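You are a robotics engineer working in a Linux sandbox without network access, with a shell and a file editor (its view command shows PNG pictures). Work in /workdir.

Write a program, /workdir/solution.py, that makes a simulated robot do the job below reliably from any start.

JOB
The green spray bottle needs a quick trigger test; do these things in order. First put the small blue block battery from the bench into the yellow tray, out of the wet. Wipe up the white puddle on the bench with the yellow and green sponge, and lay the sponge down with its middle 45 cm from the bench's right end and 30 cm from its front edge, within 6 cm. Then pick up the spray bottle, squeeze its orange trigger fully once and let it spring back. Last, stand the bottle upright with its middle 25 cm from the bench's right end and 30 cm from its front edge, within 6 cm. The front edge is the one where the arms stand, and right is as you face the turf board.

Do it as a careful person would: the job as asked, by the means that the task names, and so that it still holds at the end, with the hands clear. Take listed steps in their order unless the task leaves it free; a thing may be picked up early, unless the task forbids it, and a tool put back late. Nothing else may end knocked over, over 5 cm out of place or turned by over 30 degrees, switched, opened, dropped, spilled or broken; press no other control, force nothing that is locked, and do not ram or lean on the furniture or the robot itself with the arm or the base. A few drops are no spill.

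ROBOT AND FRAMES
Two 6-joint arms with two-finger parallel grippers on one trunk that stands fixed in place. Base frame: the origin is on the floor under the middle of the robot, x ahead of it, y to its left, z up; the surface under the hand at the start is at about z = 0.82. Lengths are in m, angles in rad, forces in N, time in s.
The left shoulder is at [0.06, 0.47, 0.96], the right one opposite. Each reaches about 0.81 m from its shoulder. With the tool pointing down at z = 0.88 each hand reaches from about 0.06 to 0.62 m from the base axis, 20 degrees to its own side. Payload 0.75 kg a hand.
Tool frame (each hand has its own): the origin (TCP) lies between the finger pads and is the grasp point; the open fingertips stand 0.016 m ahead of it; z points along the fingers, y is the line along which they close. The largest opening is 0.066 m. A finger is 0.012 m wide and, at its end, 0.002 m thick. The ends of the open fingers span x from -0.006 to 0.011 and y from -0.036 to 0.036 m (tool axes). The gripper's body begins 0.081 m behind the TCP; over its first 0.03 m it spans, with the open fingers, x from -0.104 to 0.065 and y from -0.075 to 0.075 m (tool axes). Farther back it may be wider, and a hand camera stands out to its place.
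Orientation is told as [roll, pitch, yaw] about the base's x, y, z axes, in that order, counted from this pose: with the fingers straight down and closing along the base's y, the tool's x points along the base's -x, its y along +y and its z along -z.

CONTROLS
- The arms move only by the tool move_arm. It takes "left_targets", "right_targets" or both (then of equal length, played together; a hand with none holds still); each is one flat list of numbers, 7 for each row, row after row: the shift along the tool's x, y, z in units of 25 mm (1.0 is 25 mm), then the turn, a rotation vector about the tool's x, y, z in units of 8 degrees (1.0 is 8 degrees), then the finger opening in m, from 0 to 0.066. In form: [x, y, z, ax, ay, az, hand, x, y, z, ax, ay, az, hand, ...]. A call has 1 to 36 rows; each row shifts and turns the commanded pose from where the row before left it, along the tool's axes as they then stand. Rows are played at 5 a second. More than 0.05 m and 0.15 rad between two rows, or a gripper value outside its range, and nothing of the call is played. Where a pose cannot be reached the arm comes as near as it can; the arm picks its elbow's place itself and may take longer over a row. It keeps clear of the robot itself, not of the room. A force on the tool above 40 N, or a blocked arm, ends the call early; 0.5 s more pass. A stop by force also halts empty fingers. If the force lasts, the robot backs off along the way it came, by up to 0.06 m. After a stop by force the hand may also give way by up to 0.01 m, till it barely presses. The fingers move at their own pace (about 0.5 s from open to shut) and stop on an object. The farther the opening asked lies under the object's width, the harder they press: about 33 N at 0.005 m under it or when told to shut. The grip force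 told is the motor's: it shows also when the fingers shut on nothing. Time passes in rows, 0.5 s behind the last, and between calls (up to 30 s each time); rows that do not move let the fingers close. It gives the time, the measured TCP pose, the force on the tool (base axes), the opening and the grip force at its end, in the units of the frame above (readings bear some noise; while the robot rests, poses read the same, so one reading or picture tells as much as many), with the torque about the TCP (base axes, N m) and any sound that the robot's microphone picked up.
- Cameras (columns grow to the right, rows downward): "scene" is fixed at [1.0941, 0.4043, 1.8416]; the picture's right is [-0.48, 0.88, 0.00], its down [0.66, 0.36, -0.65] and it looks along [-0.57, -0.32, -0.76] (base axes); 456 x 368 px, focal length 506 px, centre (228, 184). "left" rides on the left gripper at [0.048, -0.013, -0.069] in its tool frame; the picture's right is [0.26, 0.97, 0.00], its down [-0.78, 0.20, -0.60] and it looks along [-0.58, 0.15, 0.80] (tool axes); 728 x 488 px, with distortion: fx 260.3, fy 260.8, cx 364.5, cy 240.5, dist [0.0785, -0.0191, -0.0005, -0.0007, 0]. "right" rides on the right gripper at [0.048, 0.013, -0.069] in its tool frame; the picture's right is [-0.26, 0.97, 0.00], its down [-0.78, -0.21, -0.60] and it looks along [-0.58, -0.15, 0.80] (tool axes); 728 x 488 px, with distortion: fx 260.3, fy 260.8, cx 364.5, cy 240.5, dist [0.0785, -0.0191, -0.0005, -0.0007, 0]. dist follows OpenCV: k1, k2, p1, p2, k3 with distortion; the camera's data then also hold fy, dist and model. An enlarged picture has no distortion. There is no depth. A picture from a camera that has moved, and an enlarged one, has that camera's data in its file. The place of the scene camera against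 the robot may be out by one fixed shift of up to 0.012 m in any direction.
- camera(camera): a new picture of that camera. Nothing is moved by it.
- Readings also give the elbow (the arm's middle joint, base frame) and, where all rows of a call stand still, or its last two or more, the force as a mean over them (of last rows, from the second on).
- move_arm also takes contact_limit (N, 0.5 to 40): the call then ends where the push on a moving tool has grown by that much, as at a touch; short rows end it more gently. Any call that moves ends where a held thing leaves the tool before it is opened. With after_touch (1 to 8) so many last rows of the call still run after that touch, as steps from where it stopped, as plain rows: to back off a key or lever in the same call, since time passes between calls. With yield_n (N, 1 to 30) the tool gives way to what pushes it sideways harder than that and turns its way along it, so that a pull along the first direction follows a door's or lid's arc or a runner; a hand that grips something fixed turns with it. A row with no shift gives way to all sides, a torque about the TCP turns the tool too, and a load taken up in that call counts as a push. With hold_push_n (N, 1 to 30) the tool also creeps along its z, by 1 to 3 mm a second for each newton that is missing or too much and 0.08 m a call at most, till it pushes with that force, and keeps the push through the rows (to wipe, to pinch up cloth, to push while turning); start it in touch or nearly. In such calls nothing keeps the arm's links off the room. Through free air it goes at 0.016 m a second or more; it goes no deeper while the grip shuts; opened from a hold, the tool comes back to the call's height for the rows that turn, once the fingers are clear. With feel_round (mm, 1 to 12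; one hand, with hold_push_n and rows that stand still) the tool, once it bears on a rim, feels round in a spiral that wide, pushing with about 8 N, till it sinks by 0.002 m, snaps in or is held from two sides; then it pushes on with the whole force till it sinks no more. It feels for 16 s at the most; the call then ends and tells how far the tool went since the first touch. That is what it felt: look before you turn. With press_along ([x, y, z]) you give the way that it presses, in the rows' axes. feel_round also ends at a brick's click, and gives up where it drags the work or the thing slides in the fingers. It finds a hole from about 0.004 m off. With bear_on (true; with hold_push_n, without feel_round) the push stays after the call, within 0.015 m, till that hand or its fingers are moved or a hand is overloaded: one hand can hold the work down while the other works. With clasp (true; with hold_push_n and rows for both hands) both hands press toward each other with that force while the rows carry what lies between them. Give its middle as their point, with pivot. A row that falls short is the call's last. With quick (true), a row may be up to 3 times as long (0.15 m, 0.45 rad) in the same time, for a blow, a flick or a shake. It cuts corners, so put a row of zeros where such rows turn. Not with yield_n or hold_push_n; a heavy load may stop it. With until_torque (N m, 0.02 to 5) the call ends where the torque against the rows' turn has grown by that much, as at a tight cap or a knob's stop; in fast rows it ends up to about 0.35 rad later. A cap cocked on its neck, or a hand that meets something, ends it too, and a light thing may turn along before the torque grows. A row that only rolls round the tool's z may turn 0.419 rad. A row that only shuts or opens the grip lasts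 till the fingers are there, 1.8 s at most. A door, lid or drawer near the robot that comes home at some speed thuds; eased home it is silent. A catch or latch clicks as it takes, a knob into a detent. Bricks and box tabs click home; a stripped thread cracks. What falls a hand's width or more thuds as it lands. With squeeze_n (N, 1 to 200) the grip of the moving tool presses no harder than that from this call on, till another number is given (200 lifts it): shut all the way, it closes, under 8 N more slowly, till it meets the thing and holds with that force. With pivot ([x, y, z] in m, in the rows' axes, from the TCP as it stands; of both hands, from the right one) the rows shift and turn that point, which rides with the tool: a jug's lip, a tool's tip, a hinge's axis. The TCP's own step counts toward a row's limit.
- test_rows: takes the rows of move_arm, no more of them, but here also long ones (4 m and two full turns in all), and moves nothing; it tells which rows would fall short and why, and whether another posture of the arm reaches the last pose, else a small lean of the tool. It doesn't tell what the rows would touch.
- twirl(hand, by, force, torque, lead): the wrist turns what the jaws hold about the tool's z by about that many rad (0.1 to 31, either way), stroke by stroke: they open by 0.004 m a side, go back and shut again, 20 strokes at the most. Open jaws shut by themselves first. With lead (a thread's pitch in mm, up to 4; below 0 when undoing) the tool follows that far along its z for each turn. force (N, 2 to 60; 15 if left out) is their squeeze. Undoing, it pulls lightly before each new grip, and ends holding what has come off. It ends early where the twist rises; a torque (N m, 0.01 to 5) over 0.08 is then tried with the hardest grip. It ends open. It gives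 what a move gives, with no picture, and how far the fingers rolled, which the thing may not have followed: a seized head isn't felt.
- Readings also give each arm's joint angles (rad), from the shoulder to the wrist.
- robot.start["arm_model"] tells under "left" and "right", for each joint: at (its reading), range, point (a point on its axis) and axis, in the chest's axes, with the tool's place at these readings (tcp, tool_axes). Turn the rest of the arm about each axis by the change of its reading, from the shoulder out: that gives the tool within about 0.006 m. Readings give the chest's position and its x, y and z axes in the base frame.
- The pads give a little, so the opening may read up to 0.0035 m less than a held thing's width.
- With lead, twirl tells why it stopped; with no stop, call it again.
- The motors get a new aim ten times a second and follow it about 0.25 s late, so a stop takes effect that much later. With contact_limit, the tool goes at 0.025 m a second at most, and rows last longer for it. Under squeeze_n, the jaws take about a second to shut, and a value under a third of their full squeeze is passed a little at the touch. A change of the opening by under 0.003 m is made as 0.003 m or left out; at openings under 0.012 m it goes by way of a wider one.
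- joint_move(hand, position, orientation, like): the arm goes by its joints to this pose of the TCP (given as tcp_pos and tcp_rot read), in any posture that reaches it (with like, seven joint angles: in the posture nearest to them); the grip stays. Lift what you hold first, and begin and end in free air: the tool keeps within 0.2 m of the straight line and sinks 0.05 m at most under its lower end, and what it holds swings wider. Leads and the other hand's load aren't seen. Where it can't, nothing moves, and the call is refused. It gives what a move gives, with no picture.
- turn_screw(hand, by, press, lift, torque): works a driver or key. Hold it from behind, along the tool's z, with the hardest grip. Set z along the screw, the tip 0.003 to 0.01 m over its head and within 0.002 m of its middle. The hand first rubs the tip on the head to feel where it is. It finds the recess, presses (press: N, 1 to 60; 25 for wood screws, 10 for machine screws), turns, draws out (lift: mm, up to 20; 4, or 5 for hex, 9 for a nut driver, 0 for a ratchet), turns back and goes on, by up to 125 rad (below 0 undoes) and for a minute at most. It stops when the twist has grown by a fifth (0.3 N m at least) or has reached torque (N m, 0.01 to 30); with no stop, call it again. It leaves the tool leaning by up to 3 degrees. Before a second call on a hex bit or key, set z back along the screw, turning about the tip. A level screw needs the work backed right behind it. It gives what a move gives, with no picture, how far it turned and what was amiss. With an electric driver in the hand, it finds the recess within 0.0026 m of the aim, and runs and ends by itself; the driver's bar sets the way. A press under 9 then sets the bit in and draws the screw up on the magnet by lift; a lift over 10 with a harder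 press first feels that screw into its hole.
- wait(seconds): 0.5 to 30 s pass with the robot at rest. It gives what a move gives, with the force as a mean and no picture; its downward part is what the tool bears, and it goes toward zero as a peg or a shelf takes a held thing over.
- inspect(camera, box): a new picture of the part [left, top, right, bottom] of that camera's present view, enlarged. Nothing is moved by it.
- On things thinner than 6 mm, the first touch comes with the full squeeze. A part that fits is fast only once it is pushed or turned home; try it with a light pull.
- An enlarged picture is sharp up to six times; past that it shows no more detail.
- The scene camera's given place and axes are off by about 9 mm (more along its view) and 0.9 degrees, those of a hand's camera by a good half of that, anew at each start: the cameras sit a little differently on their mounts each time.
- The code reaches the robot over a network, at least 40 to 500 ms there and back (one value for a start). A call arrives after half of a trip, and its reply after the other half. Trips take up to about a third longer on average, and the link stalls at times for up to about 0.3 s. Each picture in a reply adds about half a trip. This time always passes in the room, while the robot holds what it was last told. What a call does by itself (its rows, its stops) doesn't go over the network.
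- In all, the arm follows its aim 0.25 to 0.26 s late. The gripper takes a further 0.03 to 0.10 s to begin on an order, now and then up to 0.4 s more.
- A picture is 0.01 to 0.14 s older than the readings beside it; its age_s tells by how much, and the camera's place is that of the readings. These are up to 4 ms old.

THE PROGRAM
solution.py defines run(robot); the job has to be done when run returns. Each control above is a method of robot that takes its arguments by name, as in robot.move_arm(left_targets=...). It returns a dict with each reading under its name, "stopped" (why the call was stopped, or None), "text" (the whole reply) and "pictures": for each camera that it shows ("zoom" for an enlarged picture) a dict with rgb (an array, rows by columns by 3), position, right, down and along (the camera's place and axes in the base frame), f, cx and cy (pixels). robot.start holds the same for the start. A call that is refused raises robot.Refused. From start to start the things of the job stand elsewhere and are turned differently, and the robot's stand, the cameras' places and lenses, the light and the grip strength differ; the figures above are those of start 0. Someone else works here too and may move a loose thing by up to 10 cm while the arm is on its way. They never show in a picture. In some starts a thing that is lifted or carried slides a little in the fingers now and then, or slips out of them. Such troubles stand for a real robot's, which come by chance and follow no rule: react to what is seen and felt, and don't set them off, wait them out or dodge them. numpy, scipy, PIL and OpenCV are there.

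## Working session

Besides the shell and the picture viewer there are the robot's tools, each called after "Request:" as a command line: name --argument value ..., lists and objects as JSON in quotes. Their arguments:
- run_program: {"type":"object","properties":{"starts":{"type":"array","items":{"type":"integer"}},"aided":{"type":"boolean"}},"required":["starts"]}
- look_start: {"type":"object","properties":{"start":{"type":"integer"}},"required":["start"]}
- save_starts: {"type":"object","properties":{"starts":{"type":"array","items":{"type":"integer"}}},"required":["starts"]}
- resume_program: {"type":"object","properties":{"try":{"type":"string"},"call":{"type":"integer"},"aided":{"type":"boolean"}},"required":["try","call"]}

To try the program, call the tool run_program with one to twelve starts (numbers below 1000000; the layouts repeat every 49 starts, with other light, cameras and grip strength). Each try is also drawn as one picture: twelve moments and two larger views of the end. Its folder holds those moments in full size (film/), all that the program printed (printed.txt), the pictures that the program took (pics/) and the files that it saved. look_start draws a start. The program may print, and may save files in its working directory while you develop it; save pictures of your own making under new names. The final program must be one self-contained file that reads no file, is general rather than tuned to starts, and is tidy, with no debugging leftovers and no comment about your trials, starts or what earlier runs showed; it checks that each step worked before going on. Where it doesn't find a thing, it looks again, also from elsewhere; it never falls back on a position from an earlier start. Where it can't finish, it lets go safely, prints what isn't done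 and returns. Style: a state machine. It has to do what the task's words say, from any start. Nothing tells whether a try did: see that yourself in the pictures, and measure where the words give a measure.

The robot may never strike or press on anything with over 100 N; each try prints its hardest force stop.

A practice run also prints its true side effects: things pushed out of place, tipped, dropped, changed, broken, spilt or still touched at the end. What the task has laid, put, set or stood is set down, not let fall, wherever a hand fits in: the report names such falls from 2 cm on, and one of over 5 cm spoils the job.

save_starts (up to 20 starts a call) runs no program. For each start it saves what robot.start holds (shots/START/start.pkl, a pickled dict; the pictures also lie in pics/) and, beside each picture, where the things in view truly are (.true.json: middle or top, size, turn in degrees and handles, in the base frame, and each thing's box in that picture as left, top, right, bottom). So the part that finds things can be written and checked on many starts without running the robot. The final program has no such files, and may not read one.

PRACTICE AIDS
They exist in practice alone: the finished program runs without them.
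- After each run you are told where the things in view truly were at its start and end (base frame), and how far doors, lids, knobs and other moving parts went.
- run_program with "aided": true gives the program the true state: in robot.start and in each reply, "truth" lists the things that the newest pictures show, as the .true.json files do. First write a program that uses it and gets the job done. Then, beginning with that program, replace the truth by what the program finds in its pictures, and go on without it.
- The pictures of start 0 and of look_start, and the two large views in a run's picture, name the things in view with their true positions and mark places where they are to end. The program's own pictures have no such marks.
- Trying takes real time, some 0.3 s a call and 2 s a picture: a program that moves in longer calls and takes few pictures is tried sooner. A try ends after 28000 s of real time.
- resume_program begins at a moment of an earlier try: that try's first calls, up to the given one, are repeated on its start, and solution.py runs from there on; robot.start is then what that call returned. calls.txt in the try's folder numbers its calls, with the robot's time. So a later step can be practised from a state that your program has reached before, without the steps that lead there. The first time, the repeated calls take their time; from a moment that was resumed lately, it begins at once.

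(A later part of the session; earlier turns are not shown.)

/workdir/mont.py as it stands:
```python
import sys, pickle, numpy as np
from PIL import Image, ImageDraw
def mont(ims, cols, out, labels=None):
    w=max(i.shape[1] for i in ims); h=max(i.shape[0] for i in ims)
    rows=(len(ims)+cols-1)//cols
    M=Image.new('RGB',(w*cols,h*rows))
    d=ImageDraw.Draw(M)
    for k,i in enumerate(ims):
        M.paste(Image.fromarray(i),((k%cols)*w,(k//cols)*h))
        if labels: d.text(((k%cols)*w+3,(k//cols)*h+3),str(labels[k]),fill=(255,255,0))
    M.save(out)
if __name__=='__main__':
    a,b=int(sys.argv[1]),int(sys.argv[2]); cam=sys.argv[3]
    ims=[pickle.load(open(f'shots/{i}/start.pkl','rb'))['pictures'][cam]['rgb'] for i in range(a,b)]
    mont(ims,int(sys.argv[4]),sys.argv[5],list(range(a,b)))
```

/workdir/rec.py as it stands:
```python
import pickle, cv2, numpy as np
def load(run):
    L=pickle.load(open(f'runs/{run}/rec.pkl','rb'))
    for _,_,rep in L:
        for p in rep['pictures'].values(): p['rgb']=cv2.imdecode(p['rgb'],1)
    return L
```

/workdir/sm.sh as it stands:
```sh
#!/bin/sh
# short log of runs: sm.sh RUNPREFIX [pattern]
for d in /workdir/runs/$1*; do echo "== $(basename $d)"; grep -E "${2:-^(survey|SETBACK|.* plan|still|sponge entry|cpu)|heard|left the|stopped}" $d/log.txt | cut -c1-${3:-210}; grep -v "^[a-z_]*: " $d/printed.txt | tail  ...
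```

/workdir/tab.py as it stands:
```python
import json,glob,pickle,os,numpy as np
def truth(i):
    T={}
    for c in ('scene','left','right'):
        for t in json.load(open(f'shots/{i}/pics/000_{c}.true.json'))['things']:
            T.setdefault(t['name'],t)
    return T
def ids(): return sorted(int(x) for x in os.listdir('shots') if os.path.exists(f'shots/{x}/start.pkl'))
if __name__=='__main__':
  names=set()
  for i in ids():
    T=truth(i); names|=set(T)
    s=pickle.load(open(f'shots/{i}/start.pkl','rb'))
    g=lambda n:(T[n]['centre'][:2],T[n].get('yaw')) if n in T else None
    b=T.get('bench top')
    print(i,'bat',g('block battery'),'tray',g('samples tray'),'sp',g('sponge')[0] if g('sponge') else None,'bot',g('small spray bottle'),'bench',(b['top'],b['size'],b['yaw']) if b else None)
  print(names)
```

Request:
run_program --starts '[5,7,10,13,14,34]'

```text
start 5: the program ran to its end; ended at 269 s after 154 calls; force stops 0; side effects: none; picture: runs/020_start5/film.png
truly, at the start (base frame, m): block battery middle [0.56, -0.015, 0.828], turned -95.0 degrees; samples tray middle [0.515, 0.26, 0.84], turned 57.0 degrees; sponge middle [0.321, 0.198, 0.836]; bench top top [0.565, 0.37, 0.82], turned -90.0 degrees; small spray bottle trigger middle [0.317, -0.141, 1.0], turned to -0.0 degrees (shut 0.0, open 20.0); small spray bottle middle [0.347, -0.149, 0.932], turned -15.0 degrees; barbed joiner middle [0.472, 0.252, 0.831], turned 65.0 degrees; barbed elbow middle [0.514, 0.216, 0.831], turned 57.0 degrees; filter head middle [0.669, -0.13, 0.917], turned -90.0 degrees; sprinkler cap with the brown nozzle middle [0.674, -0.035, 0.946], turned -90.0 degrees; sprinkler riser with the brown nozzle middle [0.674, -0.035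, 0.9], slid to -0.0 (shut 0.0, open 0.08); filter bowl middle [0.669, -0.13, 0.861], turned -90.0 degrees; tall pop-up sprinkler middle [0.674, -0.035, 0.88], turned -90.0 degrees; barbed end stop middle [0.512, 0.309, 0.831], turned 47.0 degrees; barbed tee middle [0.55, 0.271, 0.831], turned 57.0 degrees; sprinkler cap with the green nozzle middle [0.679, 0.035, 0.911], turned -90.0 degrees
truly, at the end (base frame, m): block battery middle [0.51, 0.244, 0.831], turned -110.0 degrees; samples tray middle [0.52, 0.258, 0.84], turned 57.0 degrees; sponge middle [0.492, 0.053, 0.836]; bench top top [0.565, 0.37, 0.82], turned -90.0 degrees; small spray bottle trigger middle [0.449, -0.172, 1.0], turned to -0.0 degrees (shut 0.0, open 20.0); small spray bottle middle [0.475, -0.156, 0.932], turned 31.0 degrees; pipe offcut middle [0.349, 0.45, 0.828], turned -90.0 degrees; barbed joiner middle [0.476, 0.25, 0.831], turned 72.0 degrees; barbed end stop middle [0.517, 0.306, 0.831], turned 47.0 degrees; barbed elbow middle [0.519, 0.213, 0.831], turned 57.0 degrees; barbed tee middle [0.555, 0.269, 0.831], turned 57.0 degrees
truly, parts that move: small spray bottle trigger turns from 0 (shut) to 20 (open) degrees: -0 at the start, -0 to 20 on the way, -0 at the end; sprinkler riser with the brown nozzle slides from 0 (shut) to 80 (open) mm: -0 at the start, -0 to -0 on the way, -0 at the end; sprinkler riser with the green nozzle slides from 0 (shut) to 45 (open) mm: -0 at the start, -0 to -0 on the way, -0 at the end

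start 7: the program ran to its end; ended at 320 s after 219 calls; force stops 0; side effects: none; picture: runs/020_start7/film.png
truly, at the start (base frame, m): block battery middle [0.602, -0.022, 0.828], turned 36.0 degrees; samples tray middle [0.589, 0.371, 0.84], turned 49.0 degrees; sponge middle [0.371, 0.198, 0.836]; bench top top [0.665, 0.37, 0.82], turned -90.0 degrees; small spray bottle trigger middle [0.37, -0.22, 1.0], turned to -0.0 degrees (shut 0.0, open 20.0); small spray bottle middle [0.382, -0.192, 0.932], turned 67.0 degrees; barbed elbow middle [0.581, 0.327, 0.831], turned 48.0 degrees; barbed joiner middle [0.545, 0.37, 0.831], turned 57.0 degrees; pipe offcut middle [0.43, 0.45, 0.828], turned -90.0 degrees; barbed tee middle [0.625, 0.377, 0.831], turned 49.0 degrees; barbed end stop middle [0.593, 0.42, 0.831], turned 39.0 degrees
truly, at the end (base frame, m): block battery middle [0.588, 0.364, 0.831], turned 79.0 degrees; samples tray middle [0.592, 0.371, 0.84], turned 49.0 degrees; sponge middle [0.59, 0.047, 0.836]; bench top top [0.665, 0.37, 0.82], turned -90.0 degrees; small spray bottle trigger middle [0.625, -0.126, 1.0], turned to -0.0 degrees (shut 0.0, open 20.0); small spray bottle middle [0.598, -0.142, 0.932], turned -150.0 degrees; pipe offcut middle [0.43, 0.45, 0.828], turned -90.0 degrees; barbed joiner middle [0.542, 0.371, 0.831], turned 52.0 degrees; measuring jug middle [0.41, 0.685, 0.892], turned -90.0 degrees; barbed elbow middle [0.584, 0.327, 0.831], turned 49.0 degrees; barbed end stop middle [0.595, 0.419, 0.831], turned 39.0 degrees
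truly, parts that move: small spray bottle trigger turns from 0 (shut) to 20 (open) degrees: -0 at the start, -0 to 20 on the way, -0 at the end; sprinkler riser with the green nozzle slides from 0 (shut) to 45 (open) mm: -0 at the start, -0 to -0 on the way, -0 at the end; sprinkler riser with the brown nozzle slides from 0 (shut) to 80 (open) mm: -0 at the start, -0 to -0 on the way, -0 at the end; drip line bleed lever turns from 0 (shut) to 90 (open) degrees: 0 at the start, 0 to 0 on the way, 0 at the end
pick_sponge: the sponge has left the fingers
stand_bottle: no way was found to stand the bottle in its place

start 10: the program ran to its end; ended at 287 s after 175 calls; force stops 0; side effects: none; picture: runs/020_start10/film.png
truly, at the start (base frame, m): block battery middle [0.577, -0.03, 0.828], turned 111.0 degrees; samples tray middle [0.59, 0.343, 0.84], turned 81.0 degrees; sponge middle [0.438, 0.277, 0.836]; bench top top [0.615, 0.37, 0.82], turned -90.0 degrees; small spray bottle trigger middle [0.386, -0.262, 1.0], turned to -0.0 degrees (shut 0.0, open 20.0); small spray bottle middle [0.417, -0.262, 0.932], turned 0.0 degrees; barbed joiner middle [0.554, 0.319, 0.831], turned 89.0 degrees; pipe offcut middle [0.418, 0.45, 0.828], turned -90.0 degrees; barbed elbow middle [0.606, 0.302, 0.831], turned 81.0 degrees; barbed end stop middle [0.567, 0.386, 0.831], turned 71.0 degrees; barbed tee middle [0.617, 0.367, 0.831], turned 81.0 degrees; filter head middle [0.738, -0.13, 0.917], turned -90.0 degrees
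truly, at the end (base frame, m): block battery middle [0.595, 0.334, 0.831], turned -84.0 degrees; samples tray middle [0.592, 0.342, 0.84], turned 81.0 degrees; sponge middle [0.546, 0.054, 0.836]; bench top top [0.615, 0.37, 0.82], turned -90.0 degrees; small spray bottle trigger middle [0.488, -0.185, 1.0], turned to -0.0 degrees (shut 0.0, open 20.0); small spray bottle middle [0.514, -0.17, 0.932], turned 31.0 degrees; pipe offcut middle [0.418, 0.45, 0.828], turned -90.0 degrees; measuring jug middle [0.36, 0.685, 0.892], turned -90.0 degrees; barbed joiner middle [0.556, 0.318, 0.831], turned 89.0 degrees; barbed end stop middle [0.569, 0.385, 0.831], turned 71.0 degrees
truly, parts that move: small spray bottle trigger turns from 0 (shut) to 20 (open) degrees: -0 at the start, -0 to 20 on the way, -0 at the end; sprinkler riser with the brown nozzle slides from 0 (shut) to 80 (open) mm: -0 at the start, -0 to -0 on the way, -0 at the end; sprinkler riser with the green nozzle slides from 0 (shut) to 45 (open) mm: -0 at the start, -0 to -0 on the way, -0 at the end; station one bleed lever turns from 0 (shut) to 90 (open) degrees: 0 at the start, 0 to 0 on the way, 0 at the end; blue tap lever turns from 0 (shut) to 90 (open) degrees: 0 at the start, 0 to 0 on the way, 0 at the end

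start 13: the program ran to its end; ended at 316 s after 195 calls; force stops 0; side effects: none; picture: runs/020_start13/film.png
truly, at the start (base frame, m): block battery middle [0.597, -0.063, 0.828], turned 52.0 degrees; samples tray middle [0.507, 0.232, 0.84], turned 178.0 degrees; sponge middle [0.293, 0.121, 0.836]; bench top top [0.615, 0.27, 0.82], turned -90.0 degrees; small spray bottle trigger middle [0.35, -0.194, 1.0], turned to -0.0 degrees (shut 0.0, open 20.0); small spray bottle middle [0.37, -0.217, 0.932], turned -48.0 degrees; barbed end stop middle [0.467, 0.204, 0.831], turned 168.0 degrees; barbed tee middle [0.48, 0.256, 0.831], turned 178.0 degrees; barbed joiner middle [0.536, 0.199, 0.831], turned -174.0 degrees; pipe offcut middle [0.38, 0.35, 0.828], turned -90.0 degrees; barbed elbow middle [0.546, 0.254, 0.831], turned 178.0 degrees; sprinkler cap with the brown nozzle middle [0.705, -0.135, 0.946], turned -90.0 degrees; filter head middle [0.7, -0.23, 0.917], turned -90.0 degrees; sprinkler riser with the brown nozzle middle [0.705, -0.135, 0.9], slid to -0.0 (shut 0.0, open 0.08); tall pop-up sprinkler middle [0.705, -0.135, 0.88], turned -90.0 degrees; filter bowl middle [0.7, -0.23, 0.861], turned -90.0 degrees
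truly, at the end (base frame, m): block battery middle [0.524, 0.235, 0.831], turned 29.0 degrees; samples tray middle [0.509, 0.231, 0.84], turned 178.0 degrees; sponge middle [0.534, -0.034, 0.836]; bench top top [0.615, 0.27, 0.82], turned -90.0 degrees; small spray bottle trigger middle [0.573, -0.234, 1.0], turned to -0.0 degrees (shut 0.0, open 20.0); small spray bottle middle [0.547, -0.249, 0.932], turned -149.0 degrees; pipe offcut middle [0.38, 0.35, 0.828], turned -90.0 degrees; measuring jug middle [0.36, 0.585, 0.892], turned -90.0 degrees; barbed tee middle [0.481, 0.255, 0.831], turned 178.0 degrees; barbed end stop middle [0.469, 0.203, 0.831], turned 168.0 degrees; barbed elbow middle [0.547, 0.253, 0.831], turned 178.0 degrees; barbed joiner middle [0.538, 0.198, 0.831], turned -174.0 degrees; insulating tape middle [0.545, 0.585, 0.829], turned -90.0 degrees
truly, parts that move: small spray bottle trigger turns from 0 (shut) to 20 (open) degrees: -0 at the start, -0 to 20 on the way, -0 at the end; sprinkler riser with the brown nozzle slides from 0 (shut) to 80 (open) mm: -0 at the start, -0 to -0 on the way, -0 at the end; sprinkler riser with the green nozzle slides from 0 (shut) to 45 (open) mm: -0 at the start, -0 to -0 on the way, -0 at the end

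start 14: the program ran to its end; ended at 358 s after 231 calls; force stops 0; side effects: none; picture: runs/020_start14/film.png
truly, at the start (base frame, m): block battery middle [0.657, -0.1, 0.828], turned -92.0 degrees; samples tray middle [0.535, 0.265, 0.84], turned 38.0 degrees; sponge middle [0.315, 0.126, 0.836]; bench top top [0.615, 0.27, 0.82], turned -90.0 degrees; small spray bottle trigger middle [0.26, -0.244, 1.0], turned to -0.0 degrees (shut 0.0, open 20.0); small spray bottle middle [0.291, -0.246, 0.932], turned -3.0 degrees; barbed elbow middle [0.519, 0.224, 0.831], turned 38.0 degrees; barbed joiner middle [0.492, 0.272, 0.831], turned 46.0 degrees; pipe offcut middle [0.412, 0.35, 0.828], turned -90.0 degrees; barbed tee middle [0.571, 0.264, 0.831], turned 38.0 degrees; barbed end stop middle [0.548, 0.312, 0.831], turned 28.0 degrees; filter head middle [0.732, -0.23, 0.917], turned -90.0 degrees; sprinkler cap with the brown nozzle middle [0.737, -0.135, 0.946], turned -90.0 degrees; catch cup middle [0.727, 0.04, 0.868], turned -90.0 degrees; sprinkler riser with the brown nozzle middle [0.737, -0.135, 0.9], slid to -0.0 (shut 0.0, open 0.08); filter bowl middle [0.732, -0.23, 0.861], turned -90.0 degrees
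truly, at the end (base frame, m): block battery middle [0.536, 0.258, 0.831], turned -128.0 degrees; samples tray middle [0.537, 0.264, 0.84], turned 38.0 degrees; sponge middle [0.525, -0.032, 0.836]; bench top top [0.615, 0.27, 0.82], turned -90.0 degrees; small spray bottle trigger middle [0.57, -0.21, 1.0], turned to -0.0 degrees (shut 0.0, open 20.0); small spray bottle middle [0.543, -0.226, 0.932], turned -148.0 degrees; measuring jug middle [0.36, 0.585, 0.892], turned -90.0 degrees; pipe offcut middle [0.412, 0.35, 0.828], turned -90.0 degrees; barbed joiner middle [0.494, 0.271, 0.831], turned 46.0 degrees; barbed end stop middle [0.55, 0.312, 0.831], turned 28.0 degrees; barbed elbow middle [0.522, 0.223, 0.831], turned 38.0 degrees; insulating tape middle [0.545, 0.585, 0.829], turned -90.0 degrees; barbed tee middle [0.574, 0.263, 0.831], turned 40.0 degrees
truly, parts that move: small spray bottle trigger turns from 0 (shut) to 20 (open) degrees: -0 at the start, -0 to 20 on the way, -0 at the end; sprinkler riser with the brown nozzle slides from 0 (shut) to 80 (open) mm: -0 at the start, -0 to -0 on the way, -0 at the end; sprinkler riser with the green nozzle slides from 0 (shut) to 45 (open) mm: -0 at the start, -0 to -0 on the way, -0 at the end
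pick_sponge: a finger has come down on the sponge
pick_sponge: a finger has come down on the sponge

start 34: the program ran to its end; ended at 440 s after 262 calls; force stops 0; side effects: none; picture: runs/020_start34/film.png
truly, at the start (base frame, m): block battery middle [0.635, 0.108, 0.828], turned -161.0 degrees; samples tray middle [0.571, 0.339, 0.84], turned 35.0 degrees; sponge middle [0.411, 0.307, 0.836]; bench top top [0.665, 0.42, 0.82], turned -90.0 degrees; small spray bottle trigger middle [0.509, -0.106, 1.0], turned to -0.0 degrees (shut 0.0, open 20.0); small spray bottle middle [0.497, -0.078, 0.932], turned 113.0 degrees; barbed elbow middle [0.553, 0.298, 0.831], turned 35.0 degrees; barbed joiner middle [0.528, 0.348, 0.831], turned 43.0 degrees; barbed tee middle [0.607, 0.336, 0.831], turned 35.0 degrees; barbed end stop middle [0.586, 0.385, 0.831], turned 25.0 degrees; pipe offcut middle [0.468, 0.5, 0.828], turned -90.0 degrees
truly, at the end (base frame, m): block battery middle [0.569, 0.326, 0.831], turned -152.0 degrees; samples tray middle [0.571, 0.339, 0.84], turned 35.0 degrees; sponge middle [0.596, 0.107, 0.836]; bench top top [0.665, 0.42, 0.82], turned -90.0 degrees; small spray bottle trigger middle [0.6, -0.097, 1.0], turned to -0.0 degrees (shut 0.0, open 20.0); small spray bottle middle [0.573, -0.113, 0.932], turned -150.0 degrees; pipe offcut middle [0.468, 0.5, 0.828], turned -90.0 degrees; barbed joiner middle [0.528, 0.348, 0.831], turned 43.0 degrees; barbed elbow middle [0.555, 0.297, 0.831], turned 28.0 degrees; barbed end stop middle [0.586, 0.385, 0.831], turned 25.0 degrees; measuring jug middle [0.41, 0.735, 0.892], turned -90.0 degrees; barbed tee middle [0.608, 0.336, 0.831], turned 41.0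 degrees
truly, parts that move: small spray bottle trigger turns from 0 (shut) to 20 (open) degrees: -0 at the start, -0 to 20 on the way, -0 at the end; sprinkler riser with the green nozzle slides from 0 (shut) to 45 (open) mm: -0 at the start, -0 to -0 on the way, -0 at the end; sprinkler riser with the brown nozzle slides from 0 (shut) to 80 (open) mm: -0 at the start, -0 to -0 on the way, -0 at the end
squeeze_trigger: the left arm stopped in row 3 (left hand): the held thing left the tool; the commanded pose is now the measured one
stand_bottle: no way was found to stand the bottle in its place
```

```bash
cd /workdir; ls runs/020_start7; cat runs/020_start7/printed.txt | cut -c1-200 | head; ./sm.sh 020 "^(SETBACK|still|pressed|leave sponge True|sponge entry|bottle plan)|heard|left the|stopped" 170
```

```text
calls.txt
film
film.png
log.txt
pics
printed.txt
rec.pkl
solution.py
pick_sponge: the sponge has left the fingers
stand_bottle: no way was found to stand the bottle in its place
== 020_start10
sponge entry 0.912 [-0.   5.1 -0.2] [-0.283  0.187  0.463]
  #74 125.7 l 3  [0.435, 0.276, 0.8497] F [3.0, 0.2, 0.7] w 0.043 6.3 ['stopped in row 2 (left hand): the held thing left the tool; the commanded pose is now the measured
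pressed -0.003
still wet 0 1.0
bottle plan 162.5 az180 ln20
  #146 239.9 l 3  [0.3428, -0.1496, 1.0365] F [-5.4, 11.6, 1.5] w 0.046 32.2 ['heard: click']
== 020_start13
bottle plan 11.9 az-0 ln30
sponge entry 0.741 [-0.181  0.856 -0.179] [-1.4 -1.3  1.5]
  #95 155.3 l 3  [0.2952, 0.124, 0.8473] F [-1.6, -0.8, 0.1] w 0.045 6.3 ['stopped in row 3 (left hand): the held thing left the tool; the commanded pose is now the measu
  #97 158.4 l 6  [0.2972, 0.1245, 0.8688] F [-2.3, -0.5, 1.0] w 0.045 5.6 ['stopped in row 5 (left hand): the held thing left the tool; the commanded pose is now the meas
pressed 0.003
still wet 0 1.0
bottle plan 0.047 az-0 ln30
  #166 268.9 l 3  [0.3701, -0.1169, 1.0443] F [-5.7, 7.5, 2.3] w 0.046 31.3 ['heard: click']
== 020_start14
sponge entry 0.221 [-1.3  2.2  4.9] [-0.06  -0.127  0.428]
SETBACK pick_sponge a finger has come down on the sponge
sponge entry 0.26 [ 0.9 -2.2  1.2] [ 1.  -5.1 -0.5]
SETBACK pick_sponge a finger has come down on the sponge
sponge entry 0.673 [0.2 4.2 0.3] [-1.2 -1.5  0.4]
pressed -0.008
still wet 0 1.0
bottle plan 21.6 az-0 ln30
  #203 315.0 l 3  [0.3841, -0.1174, 1.0261] F [-9.2, 12.4, 2.3] w 0.045 31.6 ['heard: click']
== 020_start34
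sponge entry 0.825 [ 0.5  4.1 -0.4] [ 0.1 -0.6  1.5]
pressed -0.009
still wet 0 1.0
bottle plan 178.7 az156 ln40
  #146 247.0 l 3  [0.3834, -0.1679, 1.0533] F [-8.2, 7.9, 1.5] w 0.0 24.7 ['stopped in row 3 (left hand): the held thing left the tool; the commanded pose is now the meas
SETBACK squeeze_trigger the left arm stopped in row 3 (left hand): the held thing left the tool; the commanded pose is now the measured one
bottle plan 76.3 az180 ln10
  #201 339.0 l 3  [0.3834, -0.1522, 1.0371] F [-9.6, 15.3, 1.4] w 0.042 32.9 ['heard: click']
SETBACK stand_bottle no way was found to stand the bottle in its place
bottle plan 37.1 az-0 ln40
== 020_start5
sponge entry 0.881 [0.1 3.  0.2] [-0.348  0.011 -0.067]
  #55 92.1 l 3  [0.3234, 0.1955, 0.8463] F [0.2, -0.6, 1.4] w 0.044 6.0 ['stopped in row 2 (left hand): the held thing left the tool; the commanded pose is now the measur
pressed -0.002
still wet 0 0.994
bottle plan 100.4 az180 ln20
  #126 218.2 l 3  [0.3455, -0.1507, 1.0329] F [-10.2, 15.3, 2.0] w 0.045 32.6 ['heard: click']
== 020_start7
sponge entry 0.694 [-0.3 -2.6  0.7] [4.4 1.1 2.4]
  #55 80.0 l 3  [0.367, 0.2005, 0.8533] F [-2.3, 0.0, 0.4] w 0.044 4.3 ['stopped in row 2 (left hand): the held thing left the tool; the commanded pose is now the measure
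SETBACK pick_sponge the sponge has left the fingers
sponge entry 0.743 [-1.6 -2.6 -0.5] [1.4 1.  0.4]
  #86 122.2 l 3  [0.3676, 0.2096, 0.8484] F [-0.8, -2.1, 1.7] w 0.042 6.5 ['stopped in row 2 (left hand): the held thing left the tool; the commanded pose is now the meas
pressed -0.001
still wet 0 1.0
bottle plan 51.0 az-0 ln0
  #160 235.6 l 3  [0.3771, -0.149, 1.0501] F [-10.5, 18.7, 0.1] w 0.046 31.7 ['heard: click']
SETBACK stand_bottle no way was found to stand the bottle in its place
bottle plan 6.6 az-0 ln40
```

View /workdir/runs/020_start7/film.png

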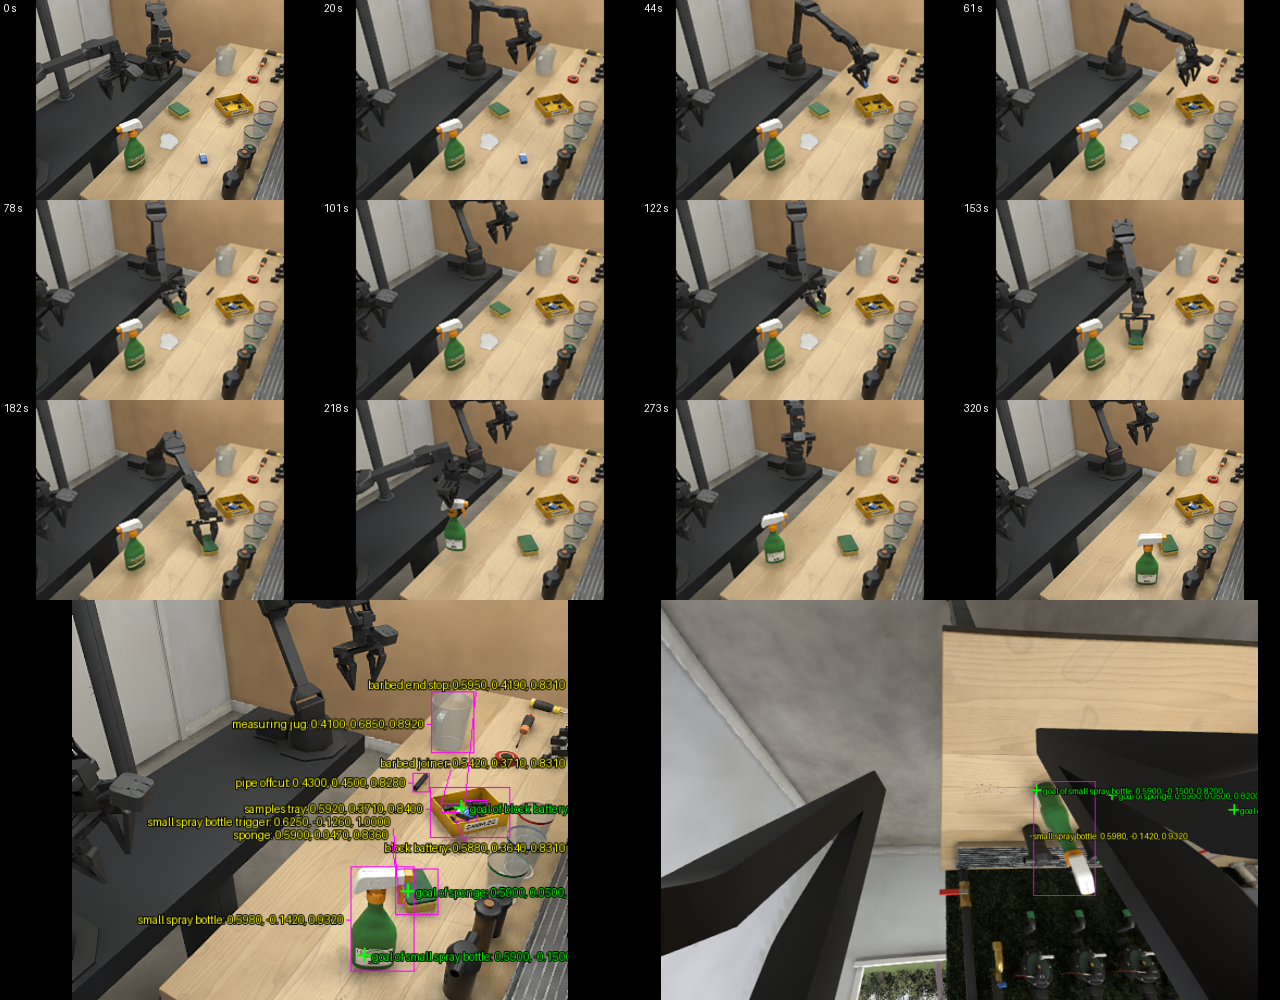

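```bash
cd /workdir; grep -A42 -m1 "^bottle plan" runs/020_start34/log.txt | cut -c1-250; grep -B3 "^sponge entry" runs/020_start14/log.txt | cut -c1-150; cat pics.py
```

```text
bottle plan 178.7 az156 ln40
  #100 173.1 l 16  [0.2732, 0.3963, 1.123] F [8.6, -4.6, 6.2] w 0.066 0.2 
  #101 176.7 r 14  [0.4925, -0.1248, 1.0901] F [-17.9, -8.0, -7.6] w 0.066 0.0 
  #102 camera {'camera': 'right'}
locate bottle [ 0.498 -0.073] moved [ 1.7 -2.9] -1.0 score 11.1 err [ 0.9 -1.1 -8.7] [-4.1 -2.   0.3]
  #103 179.1 r 5  [0.4954, -0.105, 1.0726] F [-5.3, -4.1, 2.7] w 0.066 0.0 
  #104 camera {'camera': 'right'}
locate bottle [ 0.498 -0.073] moved [0.192 0.078] 0.038 score 10.7 err [ 0.9 -1.1 -9.4] [-3.9 -2.6  0.3]
  #105 182.6 r 11  [0.4961, -0.0775, 1.0408] F [-17.5, -11.0, -5.0] w 0.066 0.1 
  #106 184.3 r 3  [0.4959, -0.076, 1.0404] F [-19.4, -11.7, 0.8] w 0.024 32.7 
  #107 186.2 r 6  [0.4962, -0.077, 1.059] F [-21.1, -12.0, -12.7] w 0.024 32.5 
  #108 camera {'camera': 'right'}
in hand bottle 0.263 [-0.6 15.7 -2.4] [-2.7 -1.2 -4.1]
  #109 189.4 r 10  [0.3815, -0.1804, 1.0479] F [24.0, 12.1, -1.6] w 0.024 33.5 
  #110 191.8 r 8  [0.3779, -0.179, 1.0926] F [1.9, 1.6, -13.5] w 0.024 32.7 
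  #111 camera {'camera': 'right'}
in hand bottle 0.268 [-1.6 14.8 -0.5] [-2.   1.2 -4.4]
  #112 195.3 l 0 {'hand': 'left', 'position': [0.3923800946440113, -0.03503751511260896, 1.034089462058162], 'like': [0.377, -0.592, 0.0, 1.916, 1.2195074316518224, -0.9788395005163951, -0.8950568017701462], 'orientation': [1.003071864153228, -1.5082
  #113 196.6 l 3  [0.3914, -0.0337, 1.0254] F [10.0, -7.4, -6.5] w 0.066 0.1 
  #114 camera {'camera': 'left'}
pinch look 0.628 [ -8.3 -20.1 -12.6] [ 2.4  1.7 -3.6]
  #115 200.0 l 11  [0.3877, -0.1131, 1.0076] F [-14.1, 15.7, 2.2] w 0.066 0.0 
  #116 camera {'camera': 'left'}
pinch look 0.7 [-1.2  7.7  3.8] [ -1.   -0.  -11.9]
  #117 202.3 l 6  [0.3968, -0.145, 1.0199] F [-21.9, 21.4, 1.9] w 0.066 0.1 
  #118 camera {'camera': 'left'}
pinch look 0.691 [1.2 1.1 3.1] [-1.6 -0.  -3. ]
  #119 204.5 l 5  [0.3904, -0.1606, 1.0476] F [-12.0, 12.0, 10.0] w 0.066 0.1 
  #120 camera {'camera': 'left'}
pinch look 0.66 [ 4.4 -4.9  2.2] [ 0.008  0.506 -0.183]
  #121 206.7 l 7  [0.3886, -0.1596, 1.0535] F [-17.7, 19.0, 11.0] w 0.066 0.0 ['left hand out of reach, approached as far as the arm can: row 5 (row 5: joint 2 at its end (1 is at the shoulder); short by 0.004 m and 0.0 rad)']
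  #122 208.9 l 8  [0.3878, -0.1605, 1.0508] F [-22.1, 24.9, 12.9] w 0.066 0.1 ['left hand out of reach, approached as far as the arm can: row 7 (row 7: joint 2 at its end (1 is at the shoulder); short by 0.004 m and 0.0 rad)']
  #123 210.2 l 7  [0.3877, -0.1604, 1.0543] F [-18.4, 19.7, 15.5] w 0.066 0.1 ['left hand out of reach, approached as far as the arm can: row 3 (row 3: joint 2 at its end (1 is at the shoulder); short by 0.006 m and 0.0 rad)']
  #124 211.3 l 10  [0.3866, -0.1605, 1.0558] F [-6.2, 7.7, 15.9] w 0.066 0.0 ['left hand out of reach, approached as far as the arm can: row 2 (row 2: joint 2 at its end (1 is at the shoulder); short by 0.004 m and 0.0 rad)']
  #125 213.2 l 3  [0.3864, -0.1606, 1.0554] F [-15.9, 17.6, 18.0] w 0.0 23.7 
  #126 215.1 l 3  [0.3862, -0.1606, 1.0558] F [-17.3, 19.5, 17.0] w 0.066 0.1 
  #127 217.4 l 8  [0.4056, -0.1173, 1.0259] F [24.0, -25.9, -3.7] w 0.066 0.0 
  #128 219.0 l 4  [0.4343, -0.0346, 0.9908] F [21.1, -16.7, -5.4] w 0.066 0.1 
  #129 221.7 l 0 {'hand': 'left', 'position': [0.27067734872863564, 0.39851859409600526, 1.122565658255111], 'like': [0.62, 0.867, 0.0, 1.051, 0.060203779817755806, 1.5683784192732437, 0.005640501007657624], 'orientation': [0.06168738700032855, -0.25
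  #130 223.1 r 3  [0.3767, -0.1814, 1.0518] F [22.2, 11.5, -0.6] w 0.024 32.6 
  #131 225.2 r 7  [0.3752, -0.18, 1.0988] F [-5.2, -2.1, -12.4] w 0.024 32.7 
  #132 camera {'camera': 'right'}
in hand bottle 0.254 [-1.7 14.6 -0.2] [-2.   0.9 -4.5]
  #74 115.7 l 3  [0.3145, 0.1269, 0.8699] F [-5.6, 4.5, 3.2] w 0.066 0.1 
  #75 117.3 l 5  [0.3148, 0.1266, 0.857] F [-10.9, 7.4, 2.3] w 0.066 0.1 
  #76 camera {'camera': 'left'}
sponge entry 0.221 [-1.3  2.2  4.9] [-0.06  -0.127  0.428]
--
  #100 155.1 l 4  [0.3176, 0.1279, 0.8714] F [12.3, -7.7, -4.3] w 0.066 0.0 
  #101 156.7 l 5  [0.3155, 0.1282, 0.8583] F [4.8, -1.8, 6.2] w 0.066 0.1 
  #102 camera {'camera': 'left'}
sponge entry 0.26 [ 0.9 -2.2  1.2] [ 1.  -5.1 -0.5]
--
  #126 194.6 l 4  [0.3112, 0.126, 0.869] F [-10.5, 6.7, 0.7] w 0.066 0.1 
  #127 196.1 l 5  [0.3132, 0.124, 0.8591] F [-12.0, 8.1, 4.5] w 0.066 0.0 
  #128 camera {'camera': 'left'}
sponge entry 0.673 [0.2 4.2 0.3] [-1.2 -1.5  0.4]
import sys
from mont import *
from rec import load
import cv2
run=sys.argv[1]; L=load(run)
k=float(sys.argv[3]) if len(sys.argv)>3 else .5; cols=int(sys.argv[4]) if len(sys.argv)>4 else 4
sel=[]
for s in sys.argv[2].split(','):
    a=s.split('-'); sel+=range(int(a[0]),min(int(a[-1])+1,len(L)))
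P=[(f'{n} {c}',p['rgb']) for n in sel for c,p in L[n][2]['pictures'].items()]
mont([cv2.resize(im,None,fx=k*488/im.shape[0],fy=k*488/im.shape[0],interpolation=cv2.INTER_AREA) for _,im in P],cols,'v/z.png',[n for n,_ in P])
```

```bash
cd /workdir; sed -n '/#132 camera/,/#150 /p' runs/020_start34/log.txt | cut -c1-330; python3 pics.py 020_start34 104,108,111,114,116,118,120,132-145 0.5 4; cp v/z.png v/a.png; python3 pics.py 020_start14 76,102,128 0.6 3
```

```text
  #132 camera {'camera': 'right'}
in hand bottle 0.254 [-1.7 14.6 -0.2] [-2.   0.9 -4.5]
  #133 228.7 l 0 {'hand': 'left', 'position': [0.38894932364032647, -0.03554499330436802, 1.0415206317471906], 'like': [0.382, -0.576, 0.0, 1.918, 1.222835985450136, -0.9548611709347686, -0.8962503585325623], 'orientation': [1.0181532692047925, -1.493826369704276, -2.6322180769125385]} [0.3872, -0.0335, 1.0333] F [-8.9, 10.7, 2.
  #134 230.1 l 3  [0.3876, -0.0351, 1.0434] F [0.8, 0.1, -8.1] w 0.066 0.1 
  #135 camera {'camera': 'left'}
pinch look 0.588 [ -8.1 -20.8 -13.1] [ 3.6  1.7 -2.8]
  #136 233.4 l 11  [0.3845, -0.1172, 1.017] F [-12.5, 16.3, 1.1] w 0.066 0.1 
  #137 camera {'camera': 'left'}
pinch look 0.65 [-1.5  8.6  4.6] [ -2.    0.4 -12.8]
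  #138 235.8 l 6  [0.3937, -0.1454, 1.0275] F [-22.1, 21.8, -0.2] w 0.066 0.1 
  #139 camera {'camera': 'left'}
pinch look 0.693 [1.3 0.8 2. ] [-1.6  0.1 -3.3]
  #140 237.9 l 5  [0.3884, -0.1609, 1.0484] F [-13.7, 15.5, 8.9] w 0.066 0.0 ['left hand out of reach, approached as far as the arm can: row 5 (row 5: joint 2 at its end (1 is at the shoulder); short by 0.003 m and 0.017 rad)']
  #141 camera {'camera': 'left'}
pinch look 0.66 [ 4.5 -4.2  3.1] [-0.382  0.343  0.277]
  #142 239.6 l 6  [0.3868, -0.1618, 1.0488] F [-0.8, 1.5, 7.1] w 0.066 0.1 ['left hand out of reach, approached as far as the arm can: row 3 (row 3: joint 2 at its end (1 is at the shoulder); short by 0.005 m and 0.0 rad)']
  #143 241.6 l 6  [0.3873, -0.1642, 1.0454] F [-0.7, 2.0, 7.8] w 0.066 0.0 
  #144 243.3 l 5  [0.3884, -0.1637, 1.0384] F [-23.0, 24.3, 9.1] w 0.066 0.1 
  #145 245.1 l 8  [0.3792, -0.1713, 1.0411] F [-21.2, 25.9, 7.0] w 0.066 0.0 ['left hand out of reach, approached as far as the arm can: row 5 (row 5: joint 2 at its end (1 is at the shoulder); short by 0.006 m and 0.0 rad)']
  #146 247.0 l 3  [0.3834, -0.1679, 1.0533] F [-8.2, 7.9, 1.5] w 0.0 24.7 ['stopped in row 3 (left hand): the held thing left the tool; the commanded pose is now the measured one']
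SETBACK squeeze_trigger the left arm stopped in row 3 (left hand): the held thing left the tool; the commanded pose is now the measured one
  #147 248.8 l 3  [0.3836, -0.1683, 1.0449] F [6.7, -7.7, 0.1] w 0.066 0.0 
  #148 250.9 l 7  [0.4018, -0.1167, 1.065] F [25.0, -24.8, -0.8] w 0.066 0.0 
  #149 252.4 l 4  [0.4282, -0.0371, 1.0227] F [21.5, -17.0, -4.2] w 0.066 0.1 
  #150 255.2 l 0 {'hand': 'left', 'position': [0.27067734872863564, 0.39851859409600526, 1.122565658255111], 'like': [0.632, 0.801, 0.0, 1.093, 0.060203779817755806, 1.5683784192732437, 0.005640501007657624], 'orientation': [0.06168738700032855, -0.2512945241148872, -0.38715711845835854]} [0.274, 0.3958, 1.1191] F [10.1, -5.3, 6
```

View /workdir/v/a.png

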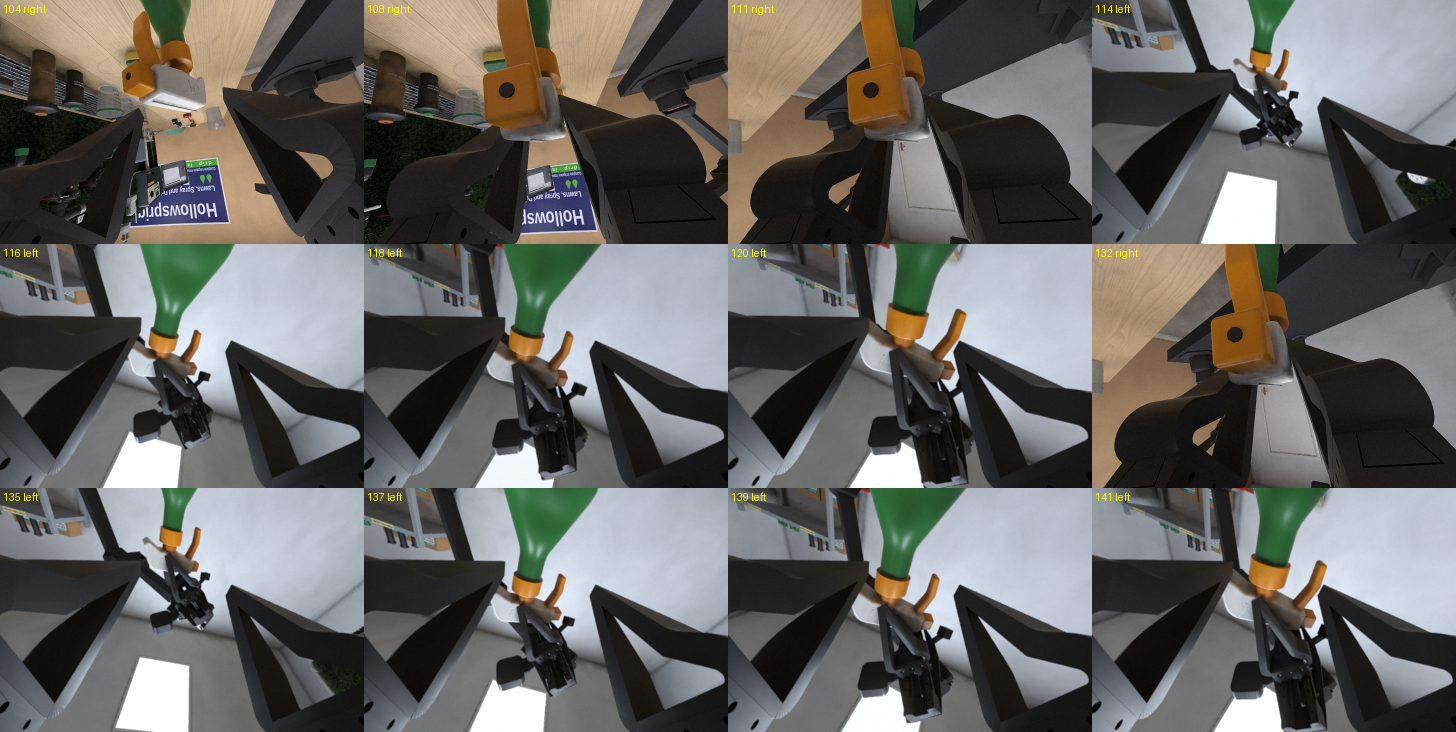

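View /workdir/v/z.png

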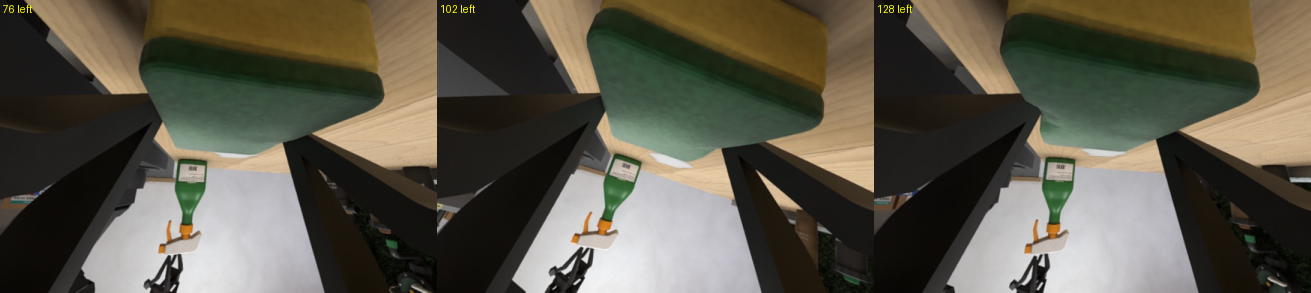

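```bash
cd /workdir; cat replay.py | head -50; cat > t31.py <<'E'
from t19 import *
for d in sorted(glob.glob('runs/020*')+glob.glob('runs/019*')):
    L=pickle.load(open(d+'/rec.pkl','rb'))
    for n,(name,kw,rep) in enumerate(L):
        if name=='move_arm' and 'left_targets' in kw and kw['left_targets'][6]==0 and rep['left_tcp_pos'][2]>1:
            print(d[5:],n,np.round(rep['left_joint angles'],2),rep['left_tcp_pos'],rep['left_grip_width'],'R',np.round(rep['right_joint angles'],2))
print(np.array(L[0][2]['arm_model']['left']['range']))
E
python3 t31.py
```

```text
from dev import *
from rec import load
class Replay:
    """hands back the recorded replies"""
    Refused=RuntimeError
    def __init__(s,L): s.L=L; s.start=L[0][2]; s.n=0
    def camera(s,camera): return s.L[s.n][2]
def views_of(run,upto):
    L=load(run); R=Replay(L); H={h:Hand(R,h) for h in('left','right')}; V={H['right']:[],H['left']:[]}
    for n,(name,kw,rep) in enumerate(L[:upto+1]):
        R.n=n
        if name in('move_arm','joint_move'):
            for h in H.values(): h.reply=rep
        elif name=='camera' and kw['camera']!='scene':
            h=H[kw['camera']]; V[h].append(h.look()); V[h][-1].n=n
    return H,V
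def surveyed(run,upto):
    H,V=views_of(run,upto); allv=sum(V.values(),[])
    groups={k:agreeing(sum((sightings(v,k,.06) for v in allv),[]),KINDS[k].period) for k in KINDS}
    err,things=adjust(V,{k:g for k,g in groups.items() if g},.06)
    return H,allv,things,groups
019_start1 145 [ 0.95  0.7   0.    1.26  2.07  0.74 -2.2 ] [0.3575, -0.1495, 1.0449] 0.0472 R [ 0.75  0.47  0.    0.85  0.24  2.08 -2.32]
019_start6 134 [ 0.97  0.69  0.    1.29 -1.12 -0.74  1.01] [0.3402, -0.1519, 1.0308] 0.0443 R [ 0.73  0.45  0.    0.89  0.28  2.06 -2.29]
020_start10 146 [ 0.98  0.64  0.    1.31  2.    0.65 -2.14] [0.3428, -0.1496, 1.0365] 0.0457 R [ 0.72  0.44  0.    0.88  0.31  2.06 -2.32]
020_start13 166 [ 1.02  0.52  0.    1.52 -0.49 -0.48  0.39] [0.3701, -0.1169, 1.0443] 0.0458 R [ 0.97  0.07  0.    1.4  -0.3   1.21  0.64]
020_start14 203 [ 1.02  0.55  0.    1.49 -0.5  -0.37  0.45] [0.3841, -0.1174, 1.0261] 0.0447 R [ 0.94  0.01  0.    1.53 -0.24  1.1   0.57]
020_start34 125 [ 0.84  1.17  0.    0.26  1.46  1.11 -1.44] [0.3864, -0.1606, 1.0554] 0.0 R [ 0.48  0.52  0.    0.88  0.72  2.12 -1.98]
020_start34 146 [ 0.86  1.17  0.    0.27  1.46  1.08 -1.44] [0.3834, -0.1679, 1.0533] 0.0 R [ 0.47  0.5   0.    0.88  0.72  2.13 -1.97]
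020_start34 201 [ 1.02  0.66  0.    1.32 -0.56 -0.47  0.48] [0.3834, -0.1522, 1.0371] 0.042 R [ 0.74  0.27  0.    1.09  0.03  1.61 -2.74]
020_start5 126 [ 0.97  0.66  0.    1.28  1.93  0.65 -2.06] [0.3455, -0.1507, 1.0329] 0.0452 R [ 0.7   0.44  0.    0.88  0.34  2.05 -2.32]
020_start7 160 [ 1.04  0.62  0.    1.36 -0.43 -0.46  0.4 ] [0.3771, -0.149, 1.0501] 0.0462 R [ 0.82  0.31  0.    1.01 -0.04  1.78  0.4 ]
[[-3.0543  3.0543]
 [-1.8151  1.2217]
 [ 0.      0.    ]
 [ 0.0349  3.1067]
 [-3.0543  3.0543]
 [-1.8326  2.1991]
 [-3.0543  3.0543]]
```

```bash
cd /workdir; cat dev.py | head -60; sed -n '/^sponge plan/,/#76 /p' runs/020_start14/log.txt | head -24 | cut -c1-170
```

```text
import pickle, json, os, sys, time, numpy as np, cv2
import sol
from sol import *
from mont import mont
from tab import truth, ids
np.set_printoptions(precision=4,suppress=True,linewidth=170)
def start(i): return pickle.load(open(f'shots/{i}/start.pkl','rb'))
def tcp(r,h): return Pose(r[h+'_tcp_pos'],Rotation.from_euler('xyz',r[h+'_tcp_rot']).as_matrix()@TOOL_DOWN)
def draw(im,view,shape,rel,col=(255,0,255),k=1):
    for _,_,at,_ in outline_points(view,shape,rel):
        for u,v in at:
            x,y=int(round((u+.5)*k-.5)),int(round((v+.5)*k-.5))
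            if 0<=y<im.shape[0] and 0<=x<im.shape[1]: im[y:y+(1 if k<2 else 2),x:x+(1 if k<2 else 2)]=col
def img(view,k=1,gamma=1):
    im=(255*(np.clip(view.rgb,0,255)/255)**gamma).astype('u1')
    return cv2.resize(im,None,fx=k,fy=k,interpolation=cv2.INTER_CUBIC) if k!=1 else im
def true_poses(T):
    P={}
    for n,k in (('block battery','battery'),('samples tray','tray'),('sponge','sponge'),('small spray bottle','bottle')):
        if n not in T: continue
        t=T[n]; x,y=t['centre'][:2]
        if k=='sponge':
            c=np.array(t['corners'])[:,:2]; e=[c[1]-c[0]+c[2]-c[3],c[2]-c[1]+c[3]-c[0]]; e=max(e,key=np.linalg.norm); yaw=np.arctan2(e[1],e[0])
        else: yaw=np.radians(t['yaw']+{'battery':90,'tray':0,'bottle':180}[k])
        if k=='bottle': x,y=np.array([x,y])-0.0095*heading(yaw)[:2]
        P[k]=Pose.on_bench(x,y,yaw)
    return P
SH={'battery':BATTERY,'tray':TRAY,'sponge':SPONGE,'bottle':BOTTLE}
def calib(v,tool,opening=OPEN):
    m=tool.inverse()*v.camera
    pl=lambda x: Pose(m.p+x[:3],turn(x[3:])@m.R).inverse()
    sh=fingers(opening)[::2]
    x,sc,n=fit_edges(v,sh,pl,[.005]*3+[.006]*3,(30,20,12,6,4,4))
    return pl(x).inverse(),sc
def true_tool(v,tool,mount,P,opening=OPEN,x0=None):
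    """arm error from the true things"""
    v.hide(fingers(opening),mount.inverse(),3)
    shape=[(c,P[k](pts)) for k in P for c,pts in SH[k]]
    pl=lambda x:(Pose(tool.p+x[:3],turn(x[3:])@tool.R)*mount).inverse()
    x,sc,n=fit_edges(v,shape,pl,[.008]*3+[.06]*3,(35,30,25,20,12,8,6,4,4),x0)
    return x,sc,n,shape,pl(x)
def layout(i):
    T=truth(i); P=true_poses(T)
    if 'bench top' not in T: return P,None,None
    b=T['bench top']['top']; return P,b[0]-.375,b[1]-.77
sponge plan 39.9 az180 ln40
  #66 106.9 l 15  [0.3107, 0.1768, 0.9425] F [12.1, -8.5, -2.1] w 0.066 0.2 
  #67 camera {'camera': 'left'}
locate sponge [0.312 0.124] moved [-6.1 -8.3] -1.5 score 9.2 err [-0.893 -0.333  0.92 ] [-0.7 -1.8 -0.7]
  #68 109.4 l 8  [0.3037, 0.1449, 0.9019] F [-2.0, 3.8, 4.1] w 0.066 0.1 
  #69 camera {'camera': 'left'}
locate sponge [0.311 0.122] moved [-0.1 -1.3] 0.069 score 9.4 err [-0.893 -0.333 -0.12 ] [ 0.  -1.6 -0.7]
  #70 111.2 l 5  [0.3052, 0.1294, 0.8807] F [-3.0, 4.2, 3.9] w 0.066 0.1 
  #71 camera {'camera': 'left'}
locate sponge [0.312 0.121] moved [ 0.3 -1.6] -0.141 score 9.3 err [-0.893 -0.333 -0.456] [ 0.3 -1.6 -0.7]
  #72 113.0 l 5  [0.305, 0.1272, 0.8701] F [0.5, -0.7, 4.7] w 0.066 0.0 
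  #73 114.5 l 4  [0.3131, 0.1289, 0.8684] F [-10.4, 7.3, 1.8] w 0.066 0.0 
  #74 115.7 l 3  [0.3145, 0.1269, 0.8699] F [-5.6, 4.5, 3.2] w 0.066 0.1 
  #75 117.3 l 5  [0.3148, 0.1266, 0.857] F [-10.9, 7.4, 2.3] w 0.066 0.1 
  #76 camera {'camera': 'left'}
sponge plan 40.4 az180 ln40
  #93 147.8 l 13  [0.3407, 0.1744, 0.952] F [2.5, -0.9, 4.4] w 0.066 0.0 
  #94 camera {'camera': 'left'}
locate sponge [0.315 0.125] moved [-7.2 -4.8] -1.7 score 7.8 err [-0.576  0.021  0.821] [-0.6 -1.7 -1. ]
  #95 150.2 l 8  [0.326, 0.1423, 0.9013] F [3.4, 0.2, 5.7] w 0.066 0.0 
  #96 camera {'camera': 'left'}
locate sponge [0.316 0.123] moved [ 0.5 -2.3] 0.002 score 8.6 err [-0.576  0.021 -0.351] [-0.3 -1.7 -1. ]
  #97 152.1 l 5  [0.322, 0.1281, 0.8797] F [0.9, 0.2, 4.9] w 0.066 0.1 
  #98 camera {'camera': 'left'}
```

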